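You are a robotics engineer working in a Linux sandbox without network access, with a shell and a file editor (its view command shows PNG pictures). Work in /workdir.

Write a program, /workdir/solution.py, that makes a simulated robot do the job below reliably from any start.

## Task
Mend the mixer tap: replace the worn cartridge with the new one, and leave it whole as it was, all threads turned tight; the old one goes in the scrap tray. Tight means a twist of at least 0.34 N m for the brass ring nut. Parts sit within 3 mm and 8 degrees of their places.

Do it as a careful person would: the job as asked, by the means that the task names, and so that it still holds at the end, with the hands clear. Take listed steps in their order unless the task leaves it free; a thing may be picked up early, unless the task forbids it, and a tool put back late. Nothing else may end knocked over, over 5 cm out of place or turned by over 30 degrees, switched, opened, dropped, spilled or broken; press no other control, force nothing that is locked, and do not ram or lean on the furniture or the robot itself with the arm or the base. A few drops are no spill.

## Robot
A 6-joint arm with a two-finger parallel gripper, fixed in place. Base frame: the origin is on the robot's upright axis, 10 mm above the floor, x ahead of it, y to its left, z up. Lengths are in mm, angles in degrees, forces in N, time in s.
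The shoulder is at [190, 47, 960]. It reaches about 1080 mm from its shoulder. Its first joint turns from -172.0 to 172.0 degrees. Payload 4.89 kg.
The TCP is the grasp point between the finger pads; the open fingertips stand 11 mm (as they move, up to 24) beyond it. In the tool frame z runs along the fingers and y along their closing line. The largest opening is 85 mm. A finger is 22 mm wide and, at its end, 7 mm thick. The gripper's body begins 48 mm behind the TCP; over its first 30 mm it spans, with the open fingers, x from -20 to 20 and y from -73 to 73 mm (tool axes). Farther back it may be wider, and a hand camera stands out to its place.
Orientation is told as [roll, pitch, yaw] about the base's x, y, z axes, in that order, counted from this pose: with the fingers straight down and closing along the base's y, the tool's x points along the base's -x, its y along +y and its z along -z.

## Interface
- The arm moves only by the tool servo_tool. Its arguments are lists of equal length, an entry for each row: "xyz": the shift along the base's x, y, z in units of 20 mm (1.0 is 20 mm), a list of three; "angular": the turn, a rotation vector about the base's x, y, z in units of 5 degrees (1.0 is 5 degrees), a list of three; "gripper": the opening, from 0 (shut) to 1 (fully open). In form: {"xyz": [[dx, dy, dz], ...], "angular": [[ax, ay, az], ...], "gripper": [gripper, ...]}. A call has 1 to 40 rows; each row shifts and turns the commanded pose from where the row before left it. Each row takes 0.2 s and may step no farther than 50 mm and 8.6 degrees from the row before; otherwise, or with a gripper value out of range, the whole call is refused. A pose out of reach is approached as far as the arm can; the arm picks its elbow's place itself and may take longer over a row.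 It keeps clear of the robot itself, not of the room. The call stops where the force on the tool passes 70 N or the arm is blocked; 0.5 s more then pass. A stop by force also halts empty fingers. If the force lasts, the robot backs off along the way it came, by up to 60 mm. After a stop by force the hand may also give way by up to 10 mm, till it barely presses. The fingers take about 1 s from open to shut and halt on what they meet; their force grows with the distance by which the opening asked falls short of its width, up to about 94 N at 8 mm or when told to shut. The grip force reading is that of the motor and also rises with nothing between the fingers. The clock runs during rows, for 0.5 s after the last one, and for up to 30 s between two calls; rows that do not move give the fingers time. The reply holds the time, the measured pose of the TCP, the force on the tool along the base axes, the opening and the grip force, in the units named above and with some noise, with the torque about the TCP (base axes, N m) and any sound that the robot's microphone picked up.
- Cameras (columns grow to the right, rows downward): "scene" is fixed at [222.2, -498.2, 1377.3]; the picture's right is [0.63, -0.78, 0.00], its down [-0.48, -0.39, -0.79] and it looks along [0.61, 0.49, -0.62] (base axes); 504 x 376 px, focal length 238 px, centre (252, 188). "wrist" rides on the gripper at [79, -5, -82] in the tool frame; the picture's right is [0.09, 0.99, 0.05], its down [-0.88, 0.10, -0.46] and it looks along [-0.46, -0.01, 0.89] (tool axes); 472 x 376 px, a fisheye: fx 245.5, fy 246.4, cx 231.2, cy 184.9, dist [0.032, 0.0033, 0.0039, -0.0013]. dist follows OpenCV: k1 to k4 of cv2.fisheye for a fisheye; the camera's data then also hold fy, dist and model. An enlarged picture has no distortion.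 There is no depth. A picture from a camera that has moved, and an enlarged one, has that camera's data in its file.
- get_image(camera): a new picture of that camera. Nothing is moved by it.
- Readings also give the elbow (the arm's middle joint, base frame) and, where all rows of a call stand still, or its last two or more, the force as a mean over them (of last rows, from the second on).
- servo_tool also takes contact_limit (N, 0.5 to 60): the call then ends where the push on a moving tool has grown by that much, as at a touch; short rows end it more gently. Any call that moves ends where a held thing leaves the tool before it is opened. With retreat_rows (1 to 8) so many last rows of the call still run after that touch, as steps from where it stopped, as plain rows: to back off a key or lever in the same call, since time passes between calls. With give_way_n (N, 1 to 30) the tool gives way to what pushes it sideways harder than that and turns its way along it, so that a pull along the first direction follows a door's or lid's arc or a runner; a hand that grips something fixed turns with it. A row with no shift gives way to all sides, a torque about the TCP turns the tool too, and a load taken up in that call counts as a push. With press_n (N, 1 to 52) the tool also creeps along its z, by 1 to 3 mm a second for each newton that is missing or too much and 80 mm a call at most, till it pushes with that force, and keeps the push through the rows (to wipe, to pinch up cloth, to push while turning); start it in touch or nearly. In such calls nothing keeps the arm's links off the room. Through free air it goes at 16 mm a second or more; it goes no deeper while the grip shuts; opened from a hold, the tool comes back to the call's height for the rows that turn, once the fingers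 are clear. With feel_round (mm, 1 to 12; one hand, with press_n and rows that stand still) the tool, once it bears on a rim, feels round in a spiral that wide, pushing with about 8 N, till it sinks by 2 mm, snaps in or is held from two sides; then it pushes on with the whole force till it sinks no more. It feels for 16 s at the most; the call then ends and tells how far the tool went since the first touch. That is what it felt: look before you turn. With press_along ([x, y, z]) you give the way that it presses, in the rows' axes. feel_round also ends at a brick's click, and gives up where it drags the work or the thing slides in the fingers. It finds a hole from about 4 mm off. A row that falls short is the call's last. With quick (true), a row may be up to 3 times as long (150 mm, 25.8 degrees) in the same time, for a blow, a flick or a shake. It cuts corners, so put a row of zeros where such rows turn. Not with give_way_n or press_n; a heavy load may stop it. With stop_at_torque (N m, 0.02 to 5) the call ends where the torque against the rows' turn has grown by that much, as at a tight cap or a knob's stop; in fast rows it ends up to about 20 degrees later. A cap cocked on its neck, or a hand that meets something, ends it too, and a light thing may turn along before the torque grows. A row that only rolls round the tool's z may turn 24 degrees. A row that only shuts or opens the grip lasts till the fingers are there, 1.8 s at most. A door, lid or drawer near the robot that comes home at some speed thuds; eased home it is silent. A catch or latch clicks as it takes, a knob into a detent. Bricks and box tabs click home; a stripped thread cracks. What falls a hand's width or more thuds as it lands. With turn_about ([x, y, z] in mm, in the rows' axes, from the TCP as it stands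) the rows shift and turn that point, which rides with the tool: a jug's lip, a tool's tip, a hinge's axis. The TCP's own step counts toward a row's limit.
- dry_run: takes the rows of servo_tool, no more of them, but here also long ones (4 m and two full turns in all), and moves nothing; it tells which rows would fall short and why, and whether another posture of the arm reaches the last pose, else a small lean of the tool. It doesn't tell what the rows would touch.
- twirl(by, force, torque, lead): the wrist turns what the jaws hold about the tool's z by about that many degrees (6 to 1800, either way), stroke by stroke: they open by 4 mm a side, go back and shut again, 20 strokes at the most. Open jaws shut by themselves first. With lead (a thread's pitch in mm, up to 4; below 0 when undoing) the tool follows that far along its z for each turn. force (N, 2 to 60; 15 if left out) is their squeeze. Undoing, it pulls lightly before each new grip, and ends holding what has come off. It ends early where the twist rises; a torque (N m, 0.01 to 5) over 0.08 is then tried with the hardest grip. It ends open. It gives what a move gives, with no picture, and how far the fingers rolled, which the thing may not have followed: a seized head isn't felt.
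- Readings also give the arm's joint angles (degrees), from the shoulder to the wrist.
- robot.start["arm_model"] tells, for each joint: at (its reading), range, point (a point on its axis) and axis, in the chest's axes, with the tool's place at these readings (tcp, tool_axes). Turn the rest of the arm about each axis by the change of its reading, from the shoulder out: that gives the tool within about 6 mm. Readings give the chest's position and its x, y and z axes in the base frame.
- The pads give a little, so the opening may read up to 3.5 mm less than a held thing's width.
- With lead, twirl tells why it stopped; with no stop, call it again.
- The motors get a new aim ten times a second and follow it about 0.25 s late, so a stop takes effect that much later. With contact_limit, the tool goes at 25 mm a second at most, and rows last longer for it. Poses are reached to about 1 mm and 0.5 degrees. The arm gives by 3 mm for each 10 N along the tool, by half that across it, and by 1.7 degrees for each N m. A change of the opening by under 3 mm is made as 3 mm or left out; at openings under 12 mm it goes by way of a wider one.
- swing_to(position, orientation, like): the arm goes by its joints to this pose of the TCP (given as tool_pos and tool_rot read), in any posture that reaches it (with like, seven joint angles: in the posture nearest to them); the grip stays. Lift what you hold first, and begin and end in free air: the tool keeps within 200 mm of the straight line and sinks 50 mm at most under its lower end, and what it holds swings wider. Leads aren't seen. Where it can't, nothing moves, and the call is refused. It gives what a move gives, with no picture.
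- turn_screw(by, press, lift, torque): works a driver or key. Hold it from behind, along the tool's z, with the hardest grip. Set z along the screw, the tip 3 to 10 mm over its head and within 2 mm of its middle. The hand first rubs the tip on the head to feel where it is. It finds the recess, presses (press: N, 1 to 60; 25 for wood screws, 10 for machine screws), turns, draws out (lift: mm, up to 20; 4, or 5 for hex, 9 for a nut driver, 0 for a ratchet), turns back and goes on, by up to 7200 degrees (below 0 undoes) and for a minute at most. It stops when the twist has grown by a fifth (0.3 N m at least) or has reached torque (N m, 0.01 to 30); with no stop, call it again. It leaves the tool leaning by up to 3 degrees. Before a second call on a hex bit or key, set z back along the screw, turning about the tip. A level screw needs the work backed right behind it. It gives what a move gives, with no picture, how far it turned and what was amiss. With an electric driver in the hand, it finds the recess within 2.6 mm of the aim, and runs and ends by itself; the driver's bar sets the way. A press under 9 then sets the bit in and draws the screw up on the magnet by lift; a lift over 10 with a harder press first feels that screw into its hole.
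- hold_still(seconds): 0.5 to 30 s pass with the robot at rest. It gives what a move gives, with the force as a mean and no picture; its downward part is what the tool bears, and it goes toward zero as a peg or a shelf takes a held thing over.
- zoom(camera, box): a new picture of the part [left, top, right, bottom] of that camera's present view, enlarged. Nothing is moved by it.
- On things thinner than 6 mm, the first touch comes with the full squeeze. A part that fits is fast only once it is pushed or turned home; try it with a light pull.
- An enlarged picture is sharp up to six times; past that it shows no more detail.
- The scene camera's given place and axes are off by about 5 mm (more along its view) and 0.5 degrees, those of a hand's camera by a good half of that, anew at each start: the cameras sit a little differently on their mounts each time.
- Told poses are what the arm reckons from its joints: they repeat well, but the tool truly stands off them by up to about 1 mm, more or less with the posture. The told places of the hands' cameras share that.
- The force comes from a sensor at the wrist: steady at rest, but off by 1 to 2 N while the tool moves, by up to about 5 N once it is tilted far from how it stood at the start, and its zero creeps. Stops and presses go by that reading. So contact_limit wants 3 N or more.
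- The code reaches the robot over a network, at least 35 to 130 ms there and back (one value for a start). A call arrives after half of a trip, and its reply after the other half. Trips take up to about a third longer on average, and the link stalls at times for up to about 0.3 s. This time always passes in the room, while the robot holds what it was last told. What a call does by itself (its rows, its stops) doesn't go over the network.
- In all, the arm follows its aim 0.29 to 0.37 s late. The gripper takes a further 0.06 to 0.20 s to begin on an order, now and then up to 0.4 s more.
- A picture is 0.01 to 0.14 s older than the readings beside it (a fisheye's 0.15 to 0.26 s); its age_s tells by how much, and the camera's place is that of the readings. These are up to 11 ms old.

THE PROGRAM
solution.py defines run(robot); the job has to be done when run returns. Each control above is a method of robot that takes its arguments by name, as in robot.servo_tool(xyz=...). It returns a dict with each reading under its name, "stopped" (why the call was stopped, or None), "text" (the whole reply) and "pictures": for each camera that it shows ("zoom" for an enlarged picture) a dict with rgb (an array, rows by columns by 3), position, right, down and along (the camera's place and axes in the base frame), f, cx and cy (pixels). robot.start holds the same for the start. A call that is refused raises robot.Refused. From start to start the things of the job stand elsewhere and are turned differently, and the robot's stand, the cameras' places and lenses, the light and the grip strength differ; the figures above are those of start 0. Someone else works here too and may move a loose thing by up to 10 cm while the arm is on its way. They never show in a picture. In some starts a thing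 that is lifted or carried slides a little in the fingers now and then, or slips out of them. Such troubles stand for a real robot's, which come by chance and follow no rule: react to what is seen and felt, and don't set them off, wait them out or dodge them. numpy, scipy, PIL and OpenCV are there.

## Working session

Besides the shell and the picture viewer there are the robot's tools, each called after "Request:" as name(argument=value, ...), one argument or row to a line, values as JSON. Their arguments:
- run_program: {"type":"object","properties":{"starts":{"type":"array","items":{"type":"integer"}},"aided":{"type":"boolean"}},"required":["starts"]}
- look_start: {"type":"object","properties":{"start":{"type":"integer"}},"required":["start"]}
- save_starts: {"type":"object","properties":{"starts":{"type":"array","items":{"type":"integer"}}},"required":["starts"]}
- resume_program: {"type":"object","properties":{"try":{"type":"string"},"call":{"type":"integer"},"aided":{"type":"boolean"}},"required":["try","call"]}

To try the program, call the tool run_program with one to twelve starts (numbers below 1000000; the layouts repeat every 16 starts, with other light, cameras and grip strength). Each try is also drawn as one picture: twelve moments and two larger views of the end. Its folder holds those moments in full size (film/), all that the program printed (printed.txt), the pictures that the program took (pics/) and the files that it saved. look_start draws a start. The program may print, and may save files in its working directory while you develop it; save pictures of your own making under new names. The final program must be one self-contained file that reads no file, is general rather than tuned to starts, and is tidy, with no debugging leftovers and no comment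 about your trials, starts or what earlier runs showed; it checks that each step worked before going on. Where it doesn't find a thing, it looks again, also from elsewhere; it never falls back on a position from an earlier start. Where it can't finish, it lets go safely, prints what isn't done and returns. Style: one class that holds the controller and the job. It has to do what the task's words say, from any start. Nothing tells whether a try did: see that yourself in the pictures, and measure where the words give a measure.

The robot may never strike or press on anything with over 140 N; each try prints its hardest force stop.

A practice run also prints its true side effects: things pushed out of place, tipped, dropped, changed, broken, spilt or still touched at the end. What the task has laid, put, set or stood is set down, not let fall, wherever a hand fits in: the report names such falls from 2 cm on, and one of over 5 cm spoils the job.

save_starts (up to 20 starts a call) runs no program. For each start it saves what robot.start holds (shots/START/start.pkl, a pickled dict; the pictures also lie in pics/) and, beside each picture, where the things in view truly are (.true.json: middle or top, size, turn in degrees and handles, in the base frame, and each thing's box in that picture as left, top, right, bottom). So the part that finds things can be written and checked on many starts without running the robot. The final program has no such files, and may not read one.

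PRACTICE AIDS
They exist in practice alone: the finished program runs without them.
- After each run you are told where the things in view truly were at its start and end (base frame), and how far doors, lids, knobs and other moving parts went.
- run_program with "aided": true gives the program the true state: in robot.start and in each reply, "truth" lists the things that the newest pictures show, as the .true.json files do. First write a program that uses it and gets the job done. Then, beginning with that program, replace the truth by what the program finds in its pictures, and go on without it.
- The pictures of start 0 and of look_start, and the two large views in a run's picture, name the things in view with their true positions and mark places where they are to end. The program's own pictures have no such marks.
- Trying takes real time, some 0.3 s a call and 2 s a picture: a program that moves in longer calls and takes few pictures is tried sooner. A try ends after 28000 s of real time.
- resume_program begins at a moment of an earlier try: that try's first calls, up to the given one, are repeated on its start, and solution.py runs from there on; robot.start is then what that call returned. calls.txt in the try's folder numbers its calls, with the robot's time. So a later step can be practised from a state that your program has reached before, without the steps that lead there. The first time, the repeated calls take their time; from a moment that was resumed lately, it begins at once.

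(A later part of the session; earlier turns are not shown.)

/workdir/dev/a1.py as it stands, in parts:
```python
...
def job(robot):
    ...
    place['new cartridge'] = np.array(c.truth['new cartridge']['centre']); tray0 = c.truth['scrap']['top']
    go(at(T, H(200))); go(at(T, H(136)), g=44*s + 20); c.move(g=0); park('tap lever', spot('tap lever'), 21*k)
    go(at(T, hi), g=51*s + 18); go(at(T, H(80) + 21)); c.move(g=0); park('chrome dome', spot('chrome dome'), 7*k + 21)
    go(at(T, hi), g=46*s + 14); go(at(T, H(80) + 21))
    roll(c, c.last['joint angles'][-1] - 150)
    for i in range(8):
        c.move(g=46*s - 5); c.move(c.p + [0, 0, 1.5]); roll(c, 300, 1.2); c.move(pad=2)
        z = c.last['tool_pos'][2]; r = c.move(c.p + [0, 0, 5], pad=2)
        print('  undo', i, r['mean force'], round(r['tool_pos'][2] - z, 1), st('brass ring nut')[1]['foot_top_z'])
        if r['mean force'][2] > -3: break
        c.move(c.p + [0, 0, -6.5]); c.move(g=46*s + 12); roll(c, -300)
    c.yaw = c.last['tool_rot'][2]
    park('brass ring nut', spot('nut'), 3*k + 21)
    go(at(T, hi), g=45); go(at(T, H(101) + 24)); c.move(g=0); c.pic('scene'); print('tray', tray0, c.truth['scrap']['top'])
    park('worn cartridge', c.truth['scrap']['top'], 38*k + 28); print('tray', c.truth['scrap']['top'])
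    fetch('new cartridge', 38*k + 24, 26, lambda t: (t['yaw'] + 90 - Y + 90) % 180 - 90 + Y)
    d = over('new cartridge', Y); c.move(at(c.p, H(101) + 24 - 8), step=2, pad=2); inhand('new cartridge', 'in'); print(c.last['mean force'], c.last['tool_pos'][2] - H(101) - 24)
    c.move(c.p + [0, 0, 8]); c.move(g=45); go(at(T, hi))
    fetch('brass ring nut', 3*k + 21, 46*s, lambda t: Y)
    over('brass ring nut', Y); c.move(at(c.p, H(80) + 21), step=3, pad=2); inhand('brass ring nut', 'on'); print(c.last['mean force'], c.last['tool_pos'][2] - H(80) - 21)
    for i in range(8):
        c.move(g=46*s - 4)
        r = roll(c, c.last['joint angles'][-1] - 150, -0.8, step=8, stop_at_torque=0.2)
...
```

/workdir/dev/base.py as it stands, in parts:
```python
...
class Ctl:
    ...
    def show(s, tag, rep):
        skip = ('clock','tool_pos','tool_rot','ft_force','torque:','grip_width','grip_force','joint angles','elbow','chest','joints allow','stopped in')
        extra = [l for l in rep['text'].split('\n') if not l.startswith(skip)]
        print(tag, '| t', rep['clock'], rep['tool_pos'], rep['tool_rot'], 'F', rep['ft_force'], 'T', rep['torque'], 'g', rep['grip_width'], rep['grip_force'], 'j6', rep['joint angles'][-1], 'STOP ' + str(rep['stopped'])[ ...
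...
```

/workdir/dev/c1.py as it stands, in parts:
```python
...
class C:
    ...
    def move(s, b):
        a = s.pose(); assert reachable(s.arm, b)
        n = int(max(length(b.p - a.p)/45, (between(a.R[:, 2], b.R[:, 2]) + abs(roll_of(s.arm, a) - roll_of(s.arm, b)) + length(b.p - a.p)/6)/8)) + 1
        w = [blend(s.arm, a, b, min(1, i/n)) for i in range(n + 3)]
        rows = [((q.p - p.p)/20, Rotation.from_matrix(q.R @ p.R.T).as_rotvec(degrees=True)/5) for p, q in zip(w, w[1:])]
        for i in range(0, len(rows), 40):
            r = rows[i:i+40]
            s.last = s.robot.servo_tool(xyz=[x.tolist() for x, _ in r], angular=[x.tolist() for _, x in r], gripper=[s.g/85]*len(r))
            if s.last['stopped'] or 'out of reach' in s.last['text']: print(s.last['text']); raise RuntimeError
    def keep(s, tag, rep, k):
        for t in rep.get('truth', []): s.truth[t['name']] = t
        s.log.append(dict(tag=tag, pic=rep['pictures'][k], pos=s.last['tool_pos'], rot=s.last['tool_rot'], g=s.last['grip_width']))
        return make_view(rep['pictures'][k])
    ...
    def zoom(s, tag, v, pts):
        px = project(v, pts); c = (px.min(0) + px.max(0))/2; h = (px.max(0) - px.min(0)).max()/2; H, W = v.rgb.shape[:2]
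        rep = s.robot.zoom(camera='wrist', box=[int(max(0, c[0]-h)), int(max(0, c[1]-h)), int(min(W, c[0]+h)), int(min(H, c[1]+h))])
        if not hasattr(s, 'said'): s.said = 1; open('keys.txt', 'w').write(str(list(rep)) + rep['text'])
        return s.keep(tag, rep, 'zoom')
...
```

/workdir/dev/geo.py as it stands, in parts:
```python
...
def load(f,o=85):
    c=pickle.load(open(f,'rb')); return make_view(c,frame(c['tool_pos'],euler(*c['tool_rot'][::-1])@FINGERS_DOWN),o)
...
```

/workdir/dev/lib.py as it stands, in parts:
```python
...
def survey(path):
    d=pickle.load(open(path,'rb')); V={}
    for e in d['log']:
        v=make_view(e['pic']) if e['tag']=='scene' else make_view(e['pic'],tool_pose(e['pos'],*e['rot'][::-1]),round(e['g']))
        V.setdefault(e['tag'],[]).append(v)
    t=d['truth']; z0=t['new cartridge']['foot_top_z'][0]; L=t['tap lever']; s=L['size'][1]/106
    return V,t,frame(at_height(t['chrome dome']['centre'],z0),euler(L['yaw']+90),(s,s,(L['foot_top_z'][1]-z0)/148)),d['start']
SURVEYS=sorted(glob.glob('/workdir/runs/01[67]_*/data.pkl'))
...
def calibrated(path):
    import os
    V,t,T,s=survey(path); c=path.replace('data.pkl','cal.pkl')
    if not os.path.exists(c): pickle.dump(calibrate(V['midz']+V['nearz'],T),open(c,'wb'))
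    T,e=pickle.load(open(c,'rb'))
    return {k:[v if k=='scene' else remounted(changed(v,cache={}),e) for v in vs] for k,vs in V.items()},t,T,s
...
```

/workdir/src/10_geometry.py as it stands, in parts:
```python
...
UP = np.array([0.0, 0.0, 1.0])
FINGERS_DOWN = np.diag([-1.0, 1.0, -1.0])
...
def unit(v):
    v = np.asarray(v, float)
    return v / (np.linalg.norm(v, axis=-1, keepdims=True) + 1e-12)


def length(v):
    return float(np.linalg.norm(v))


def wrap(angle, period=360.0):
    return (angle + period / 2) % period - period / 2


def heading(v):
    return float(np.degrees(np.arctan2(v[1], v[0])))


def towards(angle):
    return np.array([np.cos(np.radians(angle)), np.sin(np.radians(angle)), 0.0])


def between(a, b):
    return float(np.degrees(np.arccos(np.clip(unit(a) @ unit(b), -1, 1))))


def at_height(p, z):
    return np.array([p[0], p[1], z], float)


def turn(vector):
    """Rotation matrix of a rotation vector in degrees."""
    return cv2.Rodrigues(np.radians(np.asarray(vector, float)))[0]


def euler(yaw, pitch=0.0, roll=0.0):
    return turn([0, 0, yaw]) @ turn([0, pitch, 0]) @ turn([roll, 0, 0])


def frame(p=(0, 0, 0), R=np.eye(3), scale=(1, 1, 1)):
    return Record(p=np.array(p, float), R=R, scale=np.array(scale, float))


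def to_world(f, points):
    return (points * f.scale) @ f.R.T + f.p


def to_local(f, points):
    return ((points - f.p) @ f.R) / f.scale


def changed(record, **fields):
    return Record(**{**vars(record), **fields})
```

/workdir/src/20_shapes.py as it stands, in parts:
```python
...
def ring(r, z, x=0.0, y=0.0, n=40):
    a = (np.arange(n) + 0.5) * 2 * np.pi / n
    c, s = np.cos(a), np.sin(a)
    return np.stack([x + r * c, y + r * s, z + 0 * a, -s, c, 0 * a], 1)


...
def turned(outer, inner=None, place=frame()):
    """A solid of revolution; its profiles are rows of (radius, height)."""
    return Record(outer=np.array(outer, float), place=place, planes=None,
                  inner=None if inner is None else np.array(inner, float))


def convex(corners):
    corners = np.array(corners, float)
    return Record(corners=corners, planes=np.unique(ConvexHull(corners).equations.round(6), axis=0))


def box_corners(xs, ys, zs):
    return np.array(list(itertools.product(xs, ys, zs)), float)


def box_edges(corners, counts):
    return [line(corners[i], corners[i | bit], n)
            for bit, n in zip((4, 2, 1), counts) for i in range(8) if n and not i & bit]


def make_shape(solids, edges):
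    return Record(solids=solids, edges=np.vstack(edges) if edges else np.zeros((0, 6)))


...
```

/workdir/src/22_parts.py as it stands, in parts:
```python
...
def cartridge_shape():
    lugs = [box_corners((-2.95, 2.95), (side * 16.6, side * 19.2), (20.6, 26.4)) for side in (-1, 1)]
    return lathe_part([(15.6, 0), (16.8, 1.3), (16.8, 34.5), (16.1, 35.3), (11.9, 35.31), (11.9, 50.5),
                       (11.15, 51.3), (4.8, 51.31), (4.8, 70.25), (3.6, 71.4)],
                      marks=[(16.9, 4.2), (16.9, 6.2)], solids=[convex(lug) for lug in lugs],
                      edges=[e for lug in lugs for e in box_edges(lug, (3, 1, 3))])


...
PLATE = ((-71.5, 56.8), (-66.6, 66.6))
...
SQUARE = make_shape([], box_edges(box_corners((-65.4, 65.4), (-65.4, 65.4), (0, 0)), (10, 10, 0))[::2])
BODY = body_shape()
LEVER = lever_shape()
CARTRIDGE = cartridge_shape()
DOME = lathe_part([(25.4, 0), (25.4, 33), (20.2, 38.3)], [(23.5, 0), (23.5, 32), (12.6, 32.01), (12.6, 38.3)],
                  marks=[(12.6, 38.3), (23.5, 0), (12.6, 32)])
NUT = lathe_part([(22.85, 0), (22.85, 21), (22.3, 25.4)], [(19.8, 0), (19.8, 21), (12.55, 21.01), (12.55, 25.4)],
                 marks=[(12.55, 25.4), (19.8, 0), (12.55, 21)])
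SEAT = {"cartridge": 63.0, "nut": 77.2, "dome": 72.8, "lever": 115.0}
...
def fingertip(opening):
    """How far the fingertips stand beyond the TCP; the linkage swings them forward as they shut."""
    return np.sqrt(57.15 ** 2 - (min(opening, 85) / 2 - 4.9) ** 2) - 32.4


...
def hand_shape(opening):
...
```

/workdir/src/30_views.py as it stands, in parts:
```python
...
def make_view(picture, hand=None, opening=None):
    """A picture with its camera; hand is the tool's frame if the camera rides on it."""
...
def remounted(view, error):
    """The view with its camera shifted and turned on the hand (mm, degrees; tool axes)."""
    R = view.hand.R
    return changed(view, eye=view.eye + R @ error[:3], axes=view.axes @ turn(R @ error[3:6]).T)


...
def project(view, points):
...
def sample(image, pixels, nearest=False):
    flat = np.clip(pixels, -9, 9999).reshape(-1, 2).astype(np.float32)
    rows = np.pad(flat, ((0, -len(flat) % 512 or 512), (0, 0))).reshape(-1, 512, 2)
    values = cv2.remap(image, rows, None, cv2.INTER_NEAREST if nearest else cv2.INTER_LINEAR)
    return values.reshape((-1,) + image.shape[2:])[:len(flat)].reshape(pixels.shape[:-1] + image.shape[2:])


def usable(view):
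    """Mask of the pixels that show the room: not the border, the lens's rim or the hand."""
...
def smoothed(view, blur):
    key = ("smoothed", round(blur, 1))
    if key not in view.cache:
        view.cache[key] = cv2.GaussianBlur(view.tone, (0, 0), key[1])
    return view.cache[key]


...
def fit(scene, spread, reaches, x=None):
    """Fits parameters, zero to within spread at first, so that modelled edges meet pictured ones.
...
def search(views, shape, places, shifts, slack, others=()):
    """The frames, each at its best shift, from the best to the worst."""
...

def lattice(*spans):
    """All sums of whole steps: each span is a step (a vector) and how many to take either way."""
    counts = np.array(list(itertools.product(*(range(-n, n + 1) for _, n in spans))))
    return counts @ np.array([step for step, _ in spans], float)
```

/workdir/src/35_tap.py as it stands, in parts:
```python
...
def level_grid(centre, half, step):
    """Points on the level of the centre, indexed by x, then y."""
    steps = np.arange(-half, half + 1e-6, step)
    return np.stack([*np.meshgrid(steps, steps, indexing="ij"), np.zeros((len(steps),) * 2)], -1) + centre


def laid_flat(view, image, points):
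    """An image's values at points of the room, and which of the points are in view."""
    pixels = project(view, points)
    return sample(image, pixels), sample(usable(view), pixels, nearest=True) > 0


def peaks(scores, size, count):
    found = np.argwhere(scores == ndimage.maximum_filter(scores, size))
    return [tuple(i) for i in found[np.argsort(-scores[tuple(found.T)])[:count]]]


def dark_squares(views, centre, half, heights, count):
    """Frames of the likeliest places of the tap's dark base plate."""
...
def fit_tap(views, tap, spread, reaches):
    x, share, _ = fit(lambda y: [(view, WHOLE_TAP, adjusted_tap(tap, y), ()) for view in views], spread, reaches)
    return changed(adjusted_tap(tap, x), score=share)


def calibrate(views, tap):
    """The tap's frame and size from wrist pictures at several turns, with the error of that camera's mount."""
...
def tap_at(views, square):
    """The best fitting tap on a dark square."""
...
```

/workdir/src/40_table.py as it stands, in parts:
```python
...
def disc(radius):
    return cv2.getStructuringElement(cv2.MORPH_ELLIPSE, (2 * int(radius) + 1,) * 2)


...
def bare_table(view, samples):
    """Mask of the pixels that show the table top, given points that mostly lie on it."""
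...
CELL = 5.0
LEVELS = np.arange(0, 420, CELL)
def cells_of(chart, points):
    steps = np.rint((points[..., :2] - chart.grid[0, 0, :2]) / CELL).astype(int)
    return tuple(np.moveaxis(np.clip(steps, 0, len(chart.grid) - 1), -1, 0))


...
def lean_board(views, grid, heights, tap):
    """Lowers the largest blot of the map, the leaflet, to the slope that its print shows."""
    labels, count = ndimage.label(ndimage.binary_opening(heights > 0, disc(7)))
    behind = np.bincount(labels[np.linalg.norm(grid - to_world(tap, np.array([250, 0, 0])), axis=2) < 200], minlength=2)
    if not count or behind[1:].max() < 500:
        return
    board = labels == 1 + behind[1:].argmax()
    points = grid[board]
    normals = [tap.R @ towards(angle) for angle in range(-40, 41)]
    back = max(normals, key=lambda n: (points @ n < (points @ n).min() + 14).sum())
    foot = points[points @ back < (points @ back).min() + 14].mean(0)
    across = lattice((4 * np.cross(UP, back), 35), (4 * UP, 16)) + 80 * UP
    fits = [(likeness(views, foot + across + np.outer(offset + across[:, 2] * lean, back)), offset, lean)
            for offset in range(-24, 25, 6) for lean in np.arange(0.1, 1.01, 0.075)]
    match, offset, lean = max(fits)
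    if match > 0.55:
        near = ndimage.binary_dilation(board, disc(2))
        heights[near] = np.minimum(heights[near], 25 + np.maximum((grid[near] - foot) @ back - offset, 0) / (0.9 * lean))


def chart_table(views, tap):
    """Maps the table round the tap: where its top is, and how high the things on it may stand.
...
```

```bash
cd /workdir; python3 - <<'EOF'
s=open('src/10_geometry.py').read()
s=s.replace('''def wrap(''','''def cross(a, b):
    return np.array([a[1] * b[2] - a[2] * b[1], a[2] * b[0] - a[0] * b[2], a[0] * b[1] - a[1] * b[0]])


def wrap(''')
s+='''

def shifted(f, by):
    return changed(f, p=f.p + by)


def carried(f, before, after):
    """Where a frame gets to when it rides on another one."""
    R = after.R @ before.R.T
    return changed(f, p=after.p + R @ (f.p - before.p), R=R @ f.R)


def turn_between(a, b):
    return Rotation.from_matrix(b.R @ a.R.T).as_rotvec(degrees=True)


def apart(a, b):
    """Distance on the level."""
    return length((a - b)[:2])


def lattice(*spans):
    """All sums of whole steps: each span is a step (a vector) and how many to take either way."""
    counts = np.array(list(itertools.product(*(range(-n, n + 1) for _, n in spans))))
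    return counts @ np.array([step for step, _ in spans], float)
'''
open('src/10_geometry.py','w').write(s)
s=open('src/30_views.py').read(); s=s[:s.index('\n\ndef lattice')]; open('src/30_views.py','w').write(s)
s=open('src/20_shapes.py').read()
s+='''

def surface(shape, step):
    """Points on a shape's surface, about a step apart."""
    points = []
    for solid in shape.solids:
        if solid.planes is None:
            profile = np.vstack([(0, solid.outer[0, 1]), solid.outer, (0, solid.outer[-1, 1])])
            points += [to_world(solid.place, ring(r, z, n=int(2 + 9 * r / step))[:, :3]) for a, b in zip(profile, profile[1:])
                       for r, z in np.linspace(a, b, int(2 + 1.5 * length(b - a) / step))]
            continue
        points.append(solid.corners)
        for face in solid.corners[ConvexHull(solid.corners).simplices]:
            n = int(2 + 1.5 * length(np.ptp(face, axis=0)) / step)
            points.append(np.array([(i, j, n - i - j) for i in range(n + 1) for j in range(n + 1 - i)]) @ face / n)
    points = np.vstack(points)
    return points[np.unique(np.rint(points / step), axis=0, return_index=True)[1]]
'''
open('src/20_shapes.py','w').write(s)
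EOF
sed -i 's/np\.cross(/cross(/g' src/30_views.py src/40_table.py
cat > src/25_arm.py <<'EOF'


# --------------------------------------------------------------------- arm

def measure_arm(start):
    model = start["arm_model"]
    point, axis = np.array(model["point"], float), np.array(model["axis"], float)
    return Record(root=point[0] + start["chest position"], upper=length(cross(point[3] - point[1], axis[1])),
                  fore=length(cross(point[4] - point[3], axis[1])), aside=(point[5] - point[0]) @ axis[1],
                  wrist=abs((point[6] - point[5]) @ axis[5]), hand=(model["tcp"] - point[5]) @ axis[6],
                  roll_limit=model["range"][6][1] - 7)


def posture(arm, p, pointing):
    """Where the joints lie, elbow up, with the TCP at p and the fingers along pointing."""
    head = p - arm.hand * pointing
    out = head - arm.root
    swing = heading(out) - np.degrees(np.arcsin(min(1, arm.aside / length(out[:2]))))
    side = towards(swing + 90)
    zero = unit(cross(pointing, side))
    neck = head - arm.wrist * zero
    wrist = neck - arm.aside * side
    span = length(wrist - arm.root)
    along = (span ** 2 + arm.upper ** 2 - arm.fore ** 2) / (2 * span)
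    chord = (wrist - arm.root) / span
    elbow = arm.root + along * chord + np.sqrt(max(0, arm.upper ** 2 - along ** 2)) * cross(chord, side)
    return Record(head=head, neck=neck, wrist=wrist, elbow=elbow, zero=zero, side=side, span=span, swing=swing)


def roll_of(arm, pose, joints=None):
    """The last joint's angle at a pose."""
    zero = (joints or posture(arm, pose.p, pose.R[:, 2])).zero
    return float(np.degrees(np.arctan2(zero @ pose.R[:, 1], -zero @ pose.R[:, 0])))


def pose_from(arm, p, pointing, roll):
    x = -turn(pointing * roll) @ posture(arm, p, pointing).zero
    return frame(p, np.stack([x, cross(pointing, x), pointing], 1))


def reachable(arm, pose, spare=0):
    joints = posture(arm, pose.p, pose.R[:, 2])
    return (260 < joints.span < arm.upper + arm.fore - 7 - spare and abs(wrap(joints.swing)) < 165
            and abs(joints.side @ pose.R[:, 2]) < 0.9 and abs(roll_of(arm, pose, joints)) < arm.roll_limit - spare)


def within_reach(arm, pose):
    """The pose, with the fingers leant outward as far as it takes to reach it."""
    if posture(arm, pose.p, pose.R[:, 2]).span < arm.upper + arm.fore - 7:
        return pose
    hinge = towards(heading(pose.p - arm.root) - 90)
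    leant = (changed(pose, R=turn(hinge * angle) @ pose.R) for angle in range(1, 60, 2))
    return next((other for other in leant if reachable(arm, other)), pose)


def blend(arm, a, b, t):
    """A pose between two others, on a way round the robot that keeps the last joint within its ends."""
    ends = [(length((f.p - arm.root)[:2]), heading(f.p - arm.root), f.p[2], roll_of(arm, f)) for f in (a, b)]
    radius, bearing, z, roll = np.array([1 - t, t]) @ ends
    pointing = unit(a.R[:, 2] + t * (b.R[:, 2] - a.R[:, 2]))
    return pose_from(arm, at_height(arm.root + radius * towards(bearing), z), pointing, roll)


def steps_to(arm, a, b, pace):
    """Poses that lead from a to b, at most a pace (mm) and 8 degrees apart."""
    count = max(1, int(np.ceil(max(length(b.p - a.p) / pace, length(turn_between(a, b)) / 8))))
    while True:
        poses = [blend(arm, a, b, k / count) for k in range(1, count)] + [b]
        if count > 200 or all(length(q.p - p.p) < 1.1 * pace and length(turn_between(p, q)) < 8.3
                              for p, q in zip([a] + poses, poses)):
            return poses
        count += 1 + count // 4


def tool_pose(p, yaw, pitch=0.0, roll=0.0):
    return frame(p, euler(yaw, pitch, roll) @ FINGERS_DOWN)


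def drawn_back(pose, by):
    return shifted(pose, -by * pose.R[:, 2])
EOF
cat > src/45_room.py <<'EOF'


# -------------------------------------------------------- room for the arm

LINK_RADIUS = 52.0


@lru_cache(maxsize=None)
def hand_points(opening, eye):
    """Points on the hand, its flange and its camera, in tool axes."""
    camera = convex(np.array(eye) + box_corners((-24, 36), (-28, 28), (-45, 10)))
    bracket = convex(box_corners((30, eye[0] + 15), (-25, 25), (-160, -125)))
    return surface(make_shape(hand_shape(opening).solids + [camera, bracket, turned([(42, -215), (42, -140)])], []), 9)


def paint(chart, heights, points):
    np.maximum.at(heights, cells_of(chart, points), points[:, 2] - chart.grid[0, 0, 2])


def free_space(chart, heights):
    """The chart with each point's distance from the things on the table."""
    flat = np.array([cv2.distanceTransform((heights <= z + 1).astype(np.uint8), cv2.DIST_L2, 5) for z in LEVELS])
    flat = np.minimum(flat, 20) ** 2
    squared = flat.copy()
    for k in range(1, 20):
        np.minimum(squared[k:], flat[:-k] + k * k, out=squared[k:])
    return changed(chart, heights=heights, distances=np.sqrt(squared) * CELL)


def distances(room, points):
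    above = points[..., 2] - room.grid[0, 0, 2]
    level = np.clip(np.rint(above / CELL).astype(int), 0, len(LEVELS) - 1)
    return room.distances[(level, *cells_of(room, points))] + np.maximum(above - LEVELS[-1], 0)


def clearance(room, arm, pose, points):
    """How near the arm's links, and points that ride on the tool, come to the things on the table."""
    joints = posture(arm, pose.p, pose.R[:, 2])
    chain = np.array([joints.head, joints.neck, joints.wrist, (joints.wrist + joints.elbow) / 2, joints.elbow])
    links = np.vstack([chain[:-1] + t * np.diff(chain, axis=0) for t in (0, 0.25, 0.5, 0.75)])
    points, table = to_world(pose, points), room.grid[0, 0, 2]
    if points[:, 2].min() < table - 1 or links[:, 2].min() < table + LINK_RADIUS + 10:
        return -10.0
    return min(distances(room, points).min(), distances(room, links).min() - LINK_RADIUS)


def in_sight(room, eye, point):
    """Whether nothing on the table stands between an eye and the surroundings of a point."""
    return distances(room, np.linspace(point + 12 * unit(eye - point), eye, 30)).min() > 6


def taut(lifts):
    """The lowest arch over a row of heights."""
    arch = np.array(lifts, float)
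    for i, j in itertools.combinations(range(len(lifts)), 2):
        arch[i:j + 1] = np.maximum(arch[i:j + 1], np.linspace(lifts[i], lifts[j], j - i + 1))
    return arch


def route(room, arm, start, goal, points):
    """Poses that lead over whatever stands between two others."""
    def lifted(pose, by):
        return within_reach(arm, shifted(pose, by * UP))

    margin = min(20, *(clearance(room, arm, lifted(end, 15), points) - 1 for end in (start, goal)))
    poses = [start] + steps_to(arm, start, goal, 14)
    lifts = [next((by for by in range(0, 480, 8) if clearance(room, arm, lifted(pose, by), points) >= max(margin, 3)), 480)
             for pose in poses]
    return [lifted(pose, by) for pose, by in zip(poses, taut(lifts))] + [goal]


# ----------------------------------------------------------------- the tray

TRAY_RIM = 31.0
TRAY_FLOOR = 4.0


def redness(view):
    tone = smoothed(view, 0.8)
    red = tone[..., 0] - tone[..., 1:].max(2)
    return red - np.median(red[usable(view) > 0])


def trays_in(views, grid):
    """Frames of the tray-sized red boxes, scaled to their half sizes, the likeliest first."""
    shown = [laid_flat(view, redness(view), grid) for view in views]
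    red = sum((values > 30) & seen for values, seen in shown) > 0.6 * sum(seen for _, seen in shown)
    labels, count = ndimage.label(ndimage.binary_fill_holes(red))
    step, found = length(grid[1, 0] - grid[0, 0]), []
    for label in np.flatnonzero(np.bincount(labels.ravel()) * step ** 2 > 2500)[1:]:
        points = grid[labels == label]
        middle, size, yaw = cv2.minAreaRect(points[:, :2].astype(np.float32))
        size = np.array(size) + step / 2
        doubt = length(np.log(np.sort(size) / (100, 122))) + abs(1 - len(points) * step ** 2 / size.prod())
        found.append(changed(frame(at_height(middle, grid[0, 0, 2]), euler(yaw), (*size / 2, 1)), doubt=doubt))
    return sorted(found, key=lambda tray: tray.doubt)


def beyond_tray(tray, points):
    """How far points lie outside the tray's outline; below zero inside it."""
    return ((np.abs(to_local(tray, points)) - 1) * tray.scale)[..., :2].max(-1)


def beyond_plate(tap, points):
    middle, half = np.mean(PLATE, 1), np.ptp(PLATE, axis=1) / 2
    return (np.abs(to_local(tap, points)[..., :2] - middle) - half).max(-1) * tap.scale[0]
EOF
cat > /tmp/t.py <<'EOF'
exec(open('/workdir/dev/lib.py').read())
import json
np.set_printoptions(suppress=True,linewidth=200)
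for i in range(16):
    s=pickle.load(open(f'shots/{i}/start.pkl','rb')); arm=measure_arm(s)
    t={x['name']:x for f in glob.glob(f'shots/{i}/pics/*.true.json') for x in json.load(open(f))['things']}
    v=make_view(s['pictures']['scene']); z=s['tool_pos'][2]-340
    c=trays_in([v],level_grid(at_height(arm.root,z),1200,8)); P=tool_pose(s['tool_pos'],*s['tool_rot'][::-1])
    print(i,[((f.p-t['scrap']['top'])[:2].round(),round(float(f.doubt),2)) for f in c[:3]], (posture(arm,P.p,P.R[:,2]).elbow-s['elbow']).round(), round(roll_of(arm,P)-s['joint angles'][-1],1), to_local(P,np.array(s['pictures']['wrist']['position'])).round())
print(arm)
for p in SURVEYS:
    V,t,T,s=calibrated(p); c=trays_in(V['mid'],level_grid(T.p+14*UP,550,3))
    print([((f.p-t['scrap']['top'])[:2].round(),(f.scale[:2]*2).round(),round(float(f.doubt),2)) for f in c[:3]],t['scrap']['size'])
ch=chart_table(V['far']+V['mid']+V['near'],T); t0=time.time(); r=free_space(ch,ch.heights); print(time.time()-t0); t0=time.time(); hp=hand_points(60,(79,-5,-82)); print(len(hp),time.time()-t0)
t0=time.time(); w=route(r,arm,tool_pose(T.p+[-50,-150,60],0),tool_pose(T.p+[-50,150,60],90),hp); print(time.time()-t0,[int(q.p[2]-T.p[2]) for q in w])
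EOF
python3 /tmp/t.py
```

```text
0 [(array([-49., -34.]), 0.39)] [-6. -2. -1.] -0.1 [ 79.  -4. -81.]
1 [(array([ 4., 19.]), 0.46)] [-6. -1. -1.] -0.1 [ 81.   1. -79.]
2 [(array([-8., -6.]), 0.5)] [-7. -2.  0.] -0.0 [ 80.  -1. -79.]
3 [(array([ 7., -3.]), 0.29), (array([249.,  93.]), 1.2)] [-7.  3.  1.] 0.1 [ 77.  -1. -79.]
4 [(array([-21.,  10.]), 0.17)] [-4. -5. -0.] 0.0 [ 84.  -5. -86.]
5 [(array([ 11., -16.]), 0.44)] [-7. -2.  0.] 0.0 [ 75.   1. -83.]
6 [(array([-44., -17.]), 0.48)] [-2. -7. -0.] -0.1 [ 81.   4. -83.]
7 [(array([-11., -10.]), 0.52)] [ 2. -7. -0.] -0.0 [ 81.   3. -84.]
8 [(array([-27.,  38.]), 0.36)] [-4. -7. -1.] -0.0 [ 82.  -2. -82.]
9 [(array([10., 25.]), 0.26), (array([-129., -177.]), 1.19)] [-6. -4.  0.] 0.0 [ 74.  -3. -81.]
10 [(array([70., 60.]), 0.62)] [ 2. -7.  0.] 0.1 [ 76.  -5. -84.]
11 [(array([16.,  5.]), 0.5), (array([260.,  37.]), 0.63)] [-1. -7.  0.] -0.0 [ 83.   2. -82.]
12 [(array([33., 43.]), 0.76)] [-3. -6.  0.] 0.0 [ 82.   7. -84.]
13 [(array([11., 10.]), 0.39)] [-6. -4.  0.] 0.0 [ 76.   2. -84.]
14 [(array([-29., -26.]), 0.29)] [-7.  0.  0.] 0.1 [ 81.   4. -80.]
15 [(array([ 2., -5.]), 0.38), (array([ 259., -632.]), 0.66)] [-6. -3. -0.] 0.0 [ 75.  -4. -80.]
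namespace(root=array([ 60. ,   0. , 960.1]), upper=424.9485022055901, fore=391.9506538591755, aside=np.float64(133.97968), wrist=np.float64(99.99444000000001), hand=np.float64(242.12266000000002), roll_limit=168.0)
[(array([1., 2.]), array([111., 135.]), 0.21)] [120.0, 92.0]
[(array([3., 2.]), array([131., 139.]), 0.37)] [123.0, 113.0]
[(array([-1.,  2.]), array([109., 134.]), 0.19)] [116.0, 93.0]
[(array([2., 1.]), array([112., 137.]), 0.24)] [120.0, 92.0]
[(array([2., 2.]), array([143., 112.]), 0.24)] [121.0, 99.0]
[(array([-0.,  3.]), array([111., 130.]), 0.19)] [114.0, 93.0]
[(array([2., 2.]), array([128., 101.]), 0.1)] [108.0, 89.0]
[(array([1., 1.]), array([108., 143.]), 0.22)] [124.0, 95.0]
[(array([-0.,  3.]), array([131., 144.]), 0.38)] [127.0, 112.0]
[(array([3., 4.]), array([146., 135.]), 0.39)] [125.0, 118.0]
[(array([ 4., -1.]), array([132., 110.]), 0.19)] [113.0, 95.0]
[(array([2., 1.]), array([107., 122.]), 0.13)] [107.0, 92.0]
[(array([1., 3.]), array([113., 126.]), 0.2), (array([ 250., -574.]), array([55., 94.]), 0.94)] [110.0, 97.0]
0.08163642883300781
1545 0.01495361328125
0.05169796943664551 [60, 78, 97, 116, 134, 153, 172, 188, 191, 194, 197, 200, 204, 204, 189, 174, 159, 144, 129, 114, 99, 84, 68, 60]
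```

```bash
cd /workdir
sed -i 's/np.sort(size) \/ (100, 122)/np.sort(size) \/ (112, 134)/' src/45_room.py
cat > src/50_find.py <<'EOF'


# ------------------------------------------------ finding and grasping parts

def make_part(name, shape, seat, spins, waist, belly=None):
    """A loose part. It is gripped by its waist when upright and else by its belly, each a radius with
    its lower and upper end; it fits the tap at any of the spins."""
    height = shape.solids[0].outer[-1, 1]
    return Record(name=name, shape=shape, seat=seat, spins=spins, waist=waist, belly=belly or waist, height=height,
                  middle=UP * height / 2, points=surface(shape, 3), place=None)


def make_cartridge(name):
    return make_part(name, CARTRIDGE, SEAT["cartridge"], (0, 180), (11.9, 35.3, 50.5), (16.8, 0, 34.5))


def middle_of(part, place=None):
    return to_world(place or part.place, part.middle)


def tilt_of(place):
    return between(place.R[:, 2], UP)


def stances(part):
    """The turns in which a part can rest on a level top."""
    yaws = range(0, 360, 15)
    if part.shape is LEVER:
        return [euler(yaw, *lean) for lean in ((0, 0), (2.4, 180), (-8.4, 90), (-8.4, -90)) for yaw in range(0, 360, 9)]
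    return [euler(0), euler(0, 180)] + [euler(yaw, 90) for yaw in yaws]


def resting(part, R, scale, spot):
    """The frame of a part that has its middle over a spot and its lowest point on the spot's level."""
    place = frame((0, 0, 0), R, scale)
    return shifted(place, spot - at_height(middle_of(part, place), to_world(place, part.points)[:, 2].min()))


AT_REST = (5, 5, 1.0, 1.0, 1.0, 6, 6)
ANYHOW = (6, 6, 6, 8, 8, 8, 6)
IN_FINGERS = (4, 1.0, 4, 0.7, 5, 0.7, 4)


def fit_part(views, part, place, spread, reaches, others, axes=np.eye(3)):
    """A part's frame, fitted by shifts and turns about the axes and by a spin about its own."""
    middle = middle_of(part, place)

    def nudged(x):
        R = turn(axes @ x[3:6])
        return changed(place, p=middle + R @ (place.p - middle) + axes @ x[:3], R=R @ place.R @ euler(x[6]))

    x, share, count = fit(lambda y: [(view, part.shape, nudged(y), others) for view in views], spread, reaches)
    return changed(nudged(x), share=share, score=share * count ** 0.25)


def locate(views, part, places, shifts, spread, others, axes=np.eye(3), tries=4):
    """The best fit of a part, begun from the likeliest of some frames and shifts."""
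    likely = search(views, part.shape, places, shifts, 1.6, others)[:tries]
    return max((fit_part(views, part, place, spread, (3.5, 2, 1.2, 1), others, axes) for place in likely),
               key=lambda place: place.score)


def with_lugs(views, place, others, spins):
    """A cartridge's frame, spun about its axis to where its lugs show."""
    spun = [changed(place, R=place.R @ euler(spin)) for spin in spins]
    return changed(place, R=search(views, LUGS, spun, np.zeros((1, 3)), 0.5, others)[0].R)


def colour_fits(view, part, place):
    """The new cartridge is blue, and no other part is."""
    tone = sample(view.tone, project(view, to_world(place, part.points)))
    blue = np.mean(tone[:, 2] - tone[:, 0] > 25) > 0.3
    return blue == (part.name == "new cartridge")


def strangers(view, room):
    """Where a view shows something on the table that the map lacks: the middle and radius of each."""
    open_cells = (room.inset > 8) & (room.distances[0] > 6)
    bare, seen = laid_flat(view, bare_table(view, room.grid[open_cells & (room.distances[0] > 25)][::11]), room.grid)
    strange = open_cells & seen & (bare == 0)
    points = room.grid[strange]
    rays = points[:, None] + unit(view.eye - points)[:, None] * np.arange(5, 330, 6.0)[:, None]
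    strange[strange] = distances(room, rays).min(1) > 3
    labels, count = ndimage.label(ndimage.binary_opening(strange, disc(1)))
    blots = sorted((room.grid[labels == label + 1] for label in range(count)), key=len, reverse=True)
    return [(blot.mean(0), length(np.ptp(blot, axis=0)) / 2) for blot in blots if len(blot) * CELL ** 2 > 450]


def grasps(part, place, floor, pitches):
    """Poses in which the fingers close across a part's axis, as deep as the floor under it lets them."""
    upright = tilt_of(place) < 35
    radius, low, high = part.waist if upright else part.belly
    centre = to_world(place, UP * (low + high) / 2)
    if upright and low:
        floor = to_world(place, UP * low)[2] - 1
    first = 0 if upright else heading(cross(place.R[:, 2], UP) @ place.R) - 90
    for spin, pitch in itertools.product(first + np.arange(0, 360, 15), pitches):
        if part.shape is not LEVER or abs(wrap(spin, 180)) < 32:
            yield deepest(frame(centre, place.R @ euler(spin, pitch) @ FINGERS_DOWN), 2 * radius * place.scale[0], floor)


def deepest(pose, width, floor):
    """A grasp of that width, drawn back until the fingertips keep off the floor."""
    tips = to_world(pose, box_corners((-11, 11), (-width / 2 - 7, width / 2 + 7), (fingertip(width),)))
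    back = max(0, floor + 2.5 - tips[:, 2].min()) / max(0.2, -pose.R[2, 2])
    return changed(drawn_back(pose, back), width=width, back=back, lean=between(pose.R[:, 2], -UP))
EOF
python3 - <<'EOF'
s=open('/workdir/src/22_parts.py').read()
s=s.replace("CARTRIDGE = cartridge_shape()\n","CARTRIDGE = cartridge_shape()\nLUGS = make_shape(CARTRIDGE.solids, [e for lug in CARTRIDGE.solids[1:] for e in box_edges(lug.corners, (4, 2, 4))])\n")
open('/workdir/src/22_parts.py','w').write(s)
EOF
cat > /tmp/t.py <<'EOF'
exec(open('/workdir/dev/lib.py').read())
np.set_printoptions(suppress=True,linewidth=200)
def load(f,o=85):
    c=pickle.load(open(f,'rb')); return make_view(c,frame(c['tool_pos'],euler(*c['tool_rot'][::-1])@FINGERS_DOWN),o)
D='/workdir/runs/015_start0/'; R=range(0,360,15)
parts=dict(new=make_cartridge('new cartridge'),nut=make_part('nut',NUT,77,R,(22.85,0,25)),dome=make_part('dome',DOME,77,R,(25.4,0,33)),lever=make_part('lever',LEVER,77,(0,),(22,0,24)))
P=dict(new=[933,-264,751.7],nut=[700,-181,751.7],dome=[735,-92,751.7],lever=[739,-281,751.7]); ims=[]
for n in parts:
    for f in (sorted(glob.glob(D+n+'_*.pkl'))[:4] if n!='dome' else ['/workdir/runs/006_start0/dome_t.pkl']):
        v=load(f); out=[]
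        for m,part in parts.items():
            t0=time.time(); b=locate([v],part,[resting(part,R,(1,1,1),np.array(P[n])+[7,-8,0]) for R in stances(part)],lattice(((3,0,0),8),((0,3,0),8)),AT_REST,())
            if m=='new': b=with_lugs([v],b,(),range(0,180,3))
            out.append(f"{m} {b.share:.2f}"+(f" {(b.p-P[n]).round(1)} t{tilt_of(b):.0f} y{heading(b.R[:,0]):.0f} {time.time()-t0:.1f}s" if m==n else ''))
        print(f[-12:],' | '.join(out))
EOF
python3 /tmp/t.py
```

```text
0/new_10.pkl new 0.61 [5.7 2.2 1.2] t1 y59 0.4s | nut 0.34 | dome 0.45 | lever 0.38
0/new_13.pkl new 0.78 [-0.7  3.1  2. ] t1 y59 0.4s | nut 0.51 | dome 0.33 | lever 0.34
0/nut_03.pkl new 0.31 | nut 0.85 [-1.7  3.7  0.9] t1 y-0 0.1s | dome 0.34 | lever 0.68
0/nut_04.pkl new 0.54 | nut 0.90 [-1.8  3.2  0.3] t1 y-0 0.1s | dome 0.37 | lever 0.67
0/nut_06.pkl new 0.31 | nut 0.85 [ 0.9 -1.  -0.5] t0 y0 0.1s | dome 0.39 | lever 0.51
0/nut_08.pkl new 0.51 | nut 0.88 [ 2.1  2.7 -0.2] t1 y-0 0.1s | dome 0.34 | lever 0.46
0/dome_t.pkl new 0.40 | nut 0.39 | dome 0.89 [1.7 2.4 0.4] t1 y-0 0.1s | lever 0.42
lever_03.pkl new 0.50 | nut 0.37 | dome 0.31 | lever 0.77 [-0.9  3.   0.9] t1 y5 0.6s
lever_04.pkl new 0.60 | nut 0.32 | dome 0.32 | lever 0.90 [-1.2  2.7 -0.2] t1 y3 0.6s
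lever_07.pkl new 0.23 | nut 0.30 | dome 0.23 | lever 0.80 [ 2.1 -0.7  0.5] t1 y3 0.5s
lever_08.pkl new 0.18 | nut 0.31 | dome 0.28 | lever 0.77 [ 2.8  2.2 -0.1] t1 y3 0.5s
```

```bash
cd /workdir; python3 - <<'EOF'
s=open('src/45_room.py').read()
a=s.index('@lru_cache'); b=s.index('def paint')
s=s[:a]+'''@lru_cache(maxsize=None)
def whole_hand(opening, eye):
    """The hand with its flange and its camera, in tool axes."""
    camera = convex(np.array(eye) + box_corners((-24, 36), (-28, 28), (-45, 10)))
    bracket = convex(box_corners((30, eye[0] + 15), (-25, 25), (-160, -125)))
    shape = make_shape(hand_shape(opening).solids + [camera, bracket, turned([(42, -215), (42, -140)])], [])
    return changed(shape, points=np.vstack([surface(shape, 10)] + [pad.corners for pad in shape.solids[:2]]))


'''+s[b:]
open('src/45_room.py','w').write(s)
EOF
cat > src/60_control.py <<'EOF'


# ------------------------------------------------------------------ the job

class Upset(Exception):
    """A move didn't go as planned; its step can be tried again."""


class Failure(Exception):
    """The job can't be finished."""


class TapMender:
    """Takes the tap apart, changes its cartridge and puts it together again."""

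    WIDE = 85.0
    SQUEEZE = 4.5
    ATTEMPTS = 9

    def __init__(self, robot):
        self.robot = robot
        self.reading = robot.start
        self.arm = measure_arm(robot.start)
        self.aim = self.pose()
        self.opening = self.WIDE
        self.lens = make_view(robot.start["pictures"]["wrist"], self.aim, self.WIDE)
        self.eye = to_local(self.aim, self.lens.eye)
        self.mount = np.zeros(6)
        self.tare = np.zeros(3)
        self.heard = ""
        self.tap = self.tray = self.chart = self.held = self.grip = None
        any_way = range(0, 360, 15)
        self.lever = make_part("lever", LEVER, SEAT["lever"], (0,), (22, 0, 24.1))
        self.dome = make_part("dome", DOME, SEAT["dome"], any_way, (25.4, 4, 33), (25.4, 0, 33))
        self.nut = make_part("ring nut", NUT, SEAT["nut"], any_way, (22.85, 0, 24))
        self.worn, self.new = make_cartridge("worn cartridge"), make_cartridge("new cartridge")
        self.parts = [self.lever, self.dome, self.nut, self.worn, self.new]

    # Moving

    def pose(self):
        return tool_pose(self.reading["tool_pos"], *self.reading["tool_rot"][::-1])

    def force(self):
        return np.array(self.reading.get("mean force") or self.reading["ft_force"]) - self.tare

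    def hand(self, opening=None):
        return whole_hand(2 * round(min(opening or self.opening, self.WIDE) / 2), tuple(self.eye.round()))

    def note(self, reply):
        """Takes in a reply; gives why its call fell short, if it did."""
        self.reading = reply
        self.heard += "".join(row for row in reply["text"].splitlines() if "heard" in row)
        stop = reply["stopped"] or ("out of reach" if "out of reach" in reply["text"] else None)
        if stop:
            self.aim = self.pose()
        return stop

    def drive(self, poses, still=2, **options):
        """Sends poses as rows, with some still rows after them. Gives whether a stop that was asked for came."""
        poses = [self.aim, *poses]
        poses += poses[-1:] * still
        for first in range(0, len(poses) - 1, 40):
            rows = list(zip(poses[first:], poses[first + 1:first + 41]))
            reply = self.robot.servo_tool(xyz=[((b.p - a.p) / 20).tolist() for a, b in rows],
                                          angular=[(turn_between(a, b) / 5).tolist() for a, b in rows],
                                          gripper=[float(self.opening / self.WIDE)] * len(rows), **options)
            self.aim = frame(rows[-1][1].p, rows[-1][1].R)
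            stop = self.note(reply)
            if stop and "asked" in stop:
                return True
            if stop:
                raise Upset(stop)
        return False

    def move(self, *goals, pace=25, **options):
        poses = [self.aim]
        for goal in goals:
            poses += steps_to(self.arm, poses[-1], goal, pace)
        return self.drive(poses[1:], **options)

    def trim(self, slack=0.4):
        """In free air, takes up what the tool stands off its aim."""
        for _ in range(3):
            goal, now = self.aim, self.pose()
            if length(goal.p - now.p) < slack and length(turn_between(now, goal)) < 0.6:
                return
            self.aim = now
            self.move(goal)

    def set_fingers(self, opening):
        self.opening = float(np.clip(opening, 0, self.WIDE))
        self.drive([], still=3)

    def room(self, without=(), floor=0.0, column=True):
        """The free space over the table. Some parts, all under a floor, or the tap's column may be left out."""
        heights = self.chart.heights.copy()
        outside = beyond_tray(self.tray, self.chart.grid)
        heights[outside < 0] = np.where(outside > -12, TRAY_RIM, TRAY_FLOOR)[outside < 0]
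        points = np.vstack([to_world(self.tap, BODY_POINTS)] + [to_world(p.place, p.points) for p in self.placed(*without)])
        if not column:
            local = to_local(self.tap, points)
            points = points[(np.hypot(local[:, 0], local[:, 1]) > 31) | (local[:, 2] < 50)]
        paint(self.chart, heights, points)
        heights[heights < floor + 3] = 0
        return free_space(self.chart, heights)

    def placed(self, *without):
        return [part for part in self.parts if part.place and not any(part is p for p in (*without, self.held))]

    def load(self, opening=None):
        """Points on the hand and on what it holds."""
        points = self.hand(opening).points
        return np.vstack([points, to_world(self.grip, self.held.points[::3])]) if self.held else points

    def travel(self, goal):
        if length(goal.p - self.aim.p) < 6 and length(turn_between(self.aim, goal)) < 4:
            self.move(goal)
        else:
            self.move(*route(self.room(), self.arm, self.aim, goal, self.load()), pace=20)
        self.trim(1.2)

    def touch_down(self, goal, limit=5):
        """Creeps to a pose, or to a touch on the way. Gives how far it stayed short."""
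        for _ in range(2):
            if not self.move(goal, pace=2.5, contact_limit=limit) or length(goal.p - self.pose().p) < 10:
                break
        return length(goal.p - self.pose().p)

    def push(self, force, lowest):
        """Goes down, giving way sideways, until it pushes with a force, gets to a height or hears a snap."""
        for _ in range(45):
            felt, gap = self.force(), self.pose().p[2] - lowest
            if felt[2] > force or gap < 0.2 or "snap" in self.heard:
                return
            aside = np.clip(felt[:2] / 12, -1, 1) * (length(felt[:2]) > 2)
            self.drive([shifted(self.aim, at_height(aside, -np.clip(min((force - felt[2]) / 3.3, gap + 1), 1, 3.5)))])

    def ease(self):
        """Takes the load off the arm."""
        self.move(self.pose(), pace=5)

    # Looking

    def view_of(self, picture):
        return remounted(make_view(picture, self.pose(), round(self.reading["grip_width"])), self.mount)

    def glance(self):
        return self.view_of(self.robot.get_image(camera="wrist")["pictures"]["wrist"])

    def look(self, centre, radius):
        """An enlarged wrist picture of a ball in the room."""
        now = self.pose()
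        lens = changed(self.lens, eye=to_world(now, self.eye), axes=self.lens.axes @ self.lens.hand.R @ now.R.T)
        pixels = project(lens, centre + radius * unit(lattice(*((axis, 1) for axis in np.eye(3)))))
        size = np.array(lens.rgb.shape[1::-1])
        half = np.clip(np.ptp(pixels, axis=0).max() / 2, 40, size.min() / 2)
        middle = np.clip((pixels.min(0) + pixels.max(0)) / 2, half, size - half)
        box = [int(v) for v in (*(middle - half), *(middle + half))]
        return self.view_of(self.robot.zoom(camera="wrist", box=box)["pictures"]["zoom"])

    def bearing(self, point):
        return heading(point - self.arm.root)

    def go_over(self, point, rise, turned_by=0.0, part=None):
        """Brings the hand to the handiest pose over a point from which the camera sees it."""
        room, open_room = self.room(), self.room([part])
        options = sorted(itertools.product((0, 30, 60, 100, 150, 210, 280), range(-150, 151, 30)),
                         key=lambda option: option[0] + 0.9 * abs(wrap(option[1] - turned_by)))
        poses = [within_reach(self.arm, tool_pose(point + (rise + extra) * UP, self.bearing(point) + yaw))
                 for extra, yaw in options]
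        poses = [p for p in poses if reachable(self.arm, p) and clearance(room, self.arm, p, self.load()) >= 16]
        if not poses:
            raise Upset("there is no room to look")
        self.travel(next((p for p in poses if in_sight(open_room, to_world(p, self.eye), point)), poses[0]))

    def screens(self, part):
        """The known things that may hide a part."""
        return [(BODY, self.tap)] + [(other.shape, other.place) for other in self.placed(part)]

    # Getting to know the workplace

    def find_tap(self):
        """Looks from high up, first where the scene camera shows a red tray, then all round."""
        table, height = self.aim.p[2] - 350, self.aim.p[2] + 120
        scene = make_view(self.robot.start["pictures"]["scene"])
        trays = trays_in([scene], level_grid(at_height(self.arm.root, table), 1200, 8))
        bearings = [self.bearing(tray.p) - 10 for tray in trays[:2]] + [0, -40, 40, -80, 80]
        self.move(within_reach(self.arm, changed(self.aim, p=at_height(
            self.arm.root + 550 * towards(self.bearing(self.aim.p)), height))), pace=30)
        for bearing in bearings:
            views = []
            for aside in (-14, 14):
                spot = at_height(self.arm.root + 550 * towards(bearing + aside), height)
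                self.try_for(tool_pose(spot, bearing, -15))
                views.append(self.glance())
            ahead = self.arm.root + 750 * towards(bearing)
            taps = [tap_at(views, square) for square in dark_squares(views, ahead, 420, table + np.arange(-120, 141, 20), 4)]
            tap = max(taps, key=lambda found: found.score)
            tap = fit_tap([views[0], self.look(tap.p + 70 * UP, 150)], tap, ROUGH_TAP, (6, 4, 2, 2))
            if tap.score > 0.38 and 0.8 < tap.scale[0] < 1.25:
                return tap
        raise Failure("the tap wasn't found")

    def try_for(self, pose):
        """Goes as near to a viewpoint as the arm can."""
        try:
            self.move(*(within_reach(self.arm, p) for p in steps_to(self.arm, self.aim, pose, 30)), pace=35)
        except Upset as upset:
            if "out of reach" not in str(upset):
                raise
            self.drive([])

    def survey(self):
        """Measures the tap and the camera's mount, maps the table, and finds the tray and the new cartridge."""
        tap, wide, close = self.find_tap(), [], []
        bearing = self.bearing(tap.p)
        for aside in (210, -210, 0):
            spot = tap.p + euler(bearing) @ (-110, aside, 420)
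            self.try_for(tool_pose(spot, bearing, -10))
            wide.append(self.glance())
            close.append(self.look(tap.p + 60 * UP, 135))
        tap = fit_tap(close, tap, ROUGH_TAP, (10, 6, 4, 2, 2))
        self.tap, self.chart = tap, chart_table(wide, tap)
        self.take_stock(wide)
        for turned_by, rise in ((0, 130), (-90, 55), (0, 55), (90, 55)):
            self.go_over(to_world(tap, 148 * UP), rise, turned_by, self.lever)
            wide.append(self.glance())
            close.append(self.look(tap.p + 70 * UP, 100))
        self.tap, self.mount = calibrate(close, tap)
        if self.tap.score < 0.45:
            raise Failure("the tap couldn't be measured")
        wide = [remounted(changed(view, cache={}), self.mount) for view in wide]
        self.chart = chart_table(wide, self.tap)
        self.take_stock(wide)

    def take_stock(self, views):
        """Notes where the things of the job are, and leaves only the other things on the map."""
        grid, heights = self.chart.grid, self.chart.heights
        for part in (self.lever, self.dome, self.nut, self.worn):
            part.place = self.seat_of(part)
        trays = trays_in(views, level_grid(self.tap.p + 14 * UP, 550, 3))
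        if not trays or trays[0].doubt > 0.65:
            raise Failure("the scrap tray wasn't found")
        self.tray = trays[0]
        local = to_local(self.tap, grid)
        heights[(beyond_plate(self.tap, grid) < 20) | (beyond_tray(self.tray, grid) < 16)] = 0
        heights[(abs(local[..., 0] + 60) < 62) & (abs(local[..., 1]) < 24)] = 0
        spot = blue_spot(views, self.chart)
        if spot is not None:
            self.new.place = frame(spot, np.eye(3), self.tap.scale)
            heights[np.linalg.norm(grid - spot, axis=2) < 36] = 0

    def seat_of(self, part, spin=0):
        return frame(to_world(self.tap, part.seat * UP), self.tap.R @ euler(spin), self.tap.scale)

    def on_tap(self, part):
        return apart(middle_of(part), self.tap.p) < 16 and part.place.p[2] > self.tap.p[2] + 45
EOF
cat >> src/50_find.py <<'EOF'


def blue_spot(views, chart):
    """Where on the table something as blue as the new cartridge stands, if anywhere."""
    grid = level_grid(chart.grid.mean((0, 1)), 500, 3)
    votes = 0
    for z in (14, 28, 42):
        shown = [laid_flat(view, view.tone[..., 2] - view.tone[..., 0], grid + z * UP) for view in views]
        votes = votes + sum((blue > 25) & seen for blue, seen in shown) / (0.3 + sum(seen for _, seen in shown)) / 3
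    votes = ndimage.gaussian_filter(votes, 3)
    return grid[peaks(votes, 9, 1)[0]] if votes.max() > 0.3 else None
EOF
sed -i 's/^BODY = body_shape()$/BODY = body_shape()\nBODY_POINTS = surface(BODY, 3)/' src/22_parts.py
cat > /tmp/t.py <<'EOF'
exec(open('/workdir/dev/lib.py').read())
np.set_printoptions(suppress=True,linewidth=200)
for p in SURVEYS:
    V,t,T,s=calibrated(p); ch=Record(grid=level_grid(T.p,550,5))
    print([None if b is None else (b-t['new cartridge']['centre'])[:2].round() for b in (blue_spot(V['mid'],ch),blue_spot(V['mid']+V['near'],ch))])
EOF
python3 /tmp/t.py
```

```text
[array([-4.,  3.]), array([-4.,  3.])]
[array([-2., -1.]), array([-2., -1.])]
[array([-1.,  1.]), array([-1.,  1.])]
[array([-5., -0.]), array([-2., -0.])]
[array([-1.,  2.]), array([-1.,  2.])]
[array([-4.,  3.]), array([-4.,  3.])]
[array([-2.,  1.]), array([-2.,  1.])]
[array([-2., -2.]), array([-2.,  1.])]
[array([-1.,  3.]), array([-1.,  3.])]
[array([-2., -1.]), array([-2.,  2.])]
[array([0., 1.]), array([0., 1.])]
[array([-3.,  4.]), array([0., 4.])]
[array([-2.,  2.]), array([-2.,  2.])]
```

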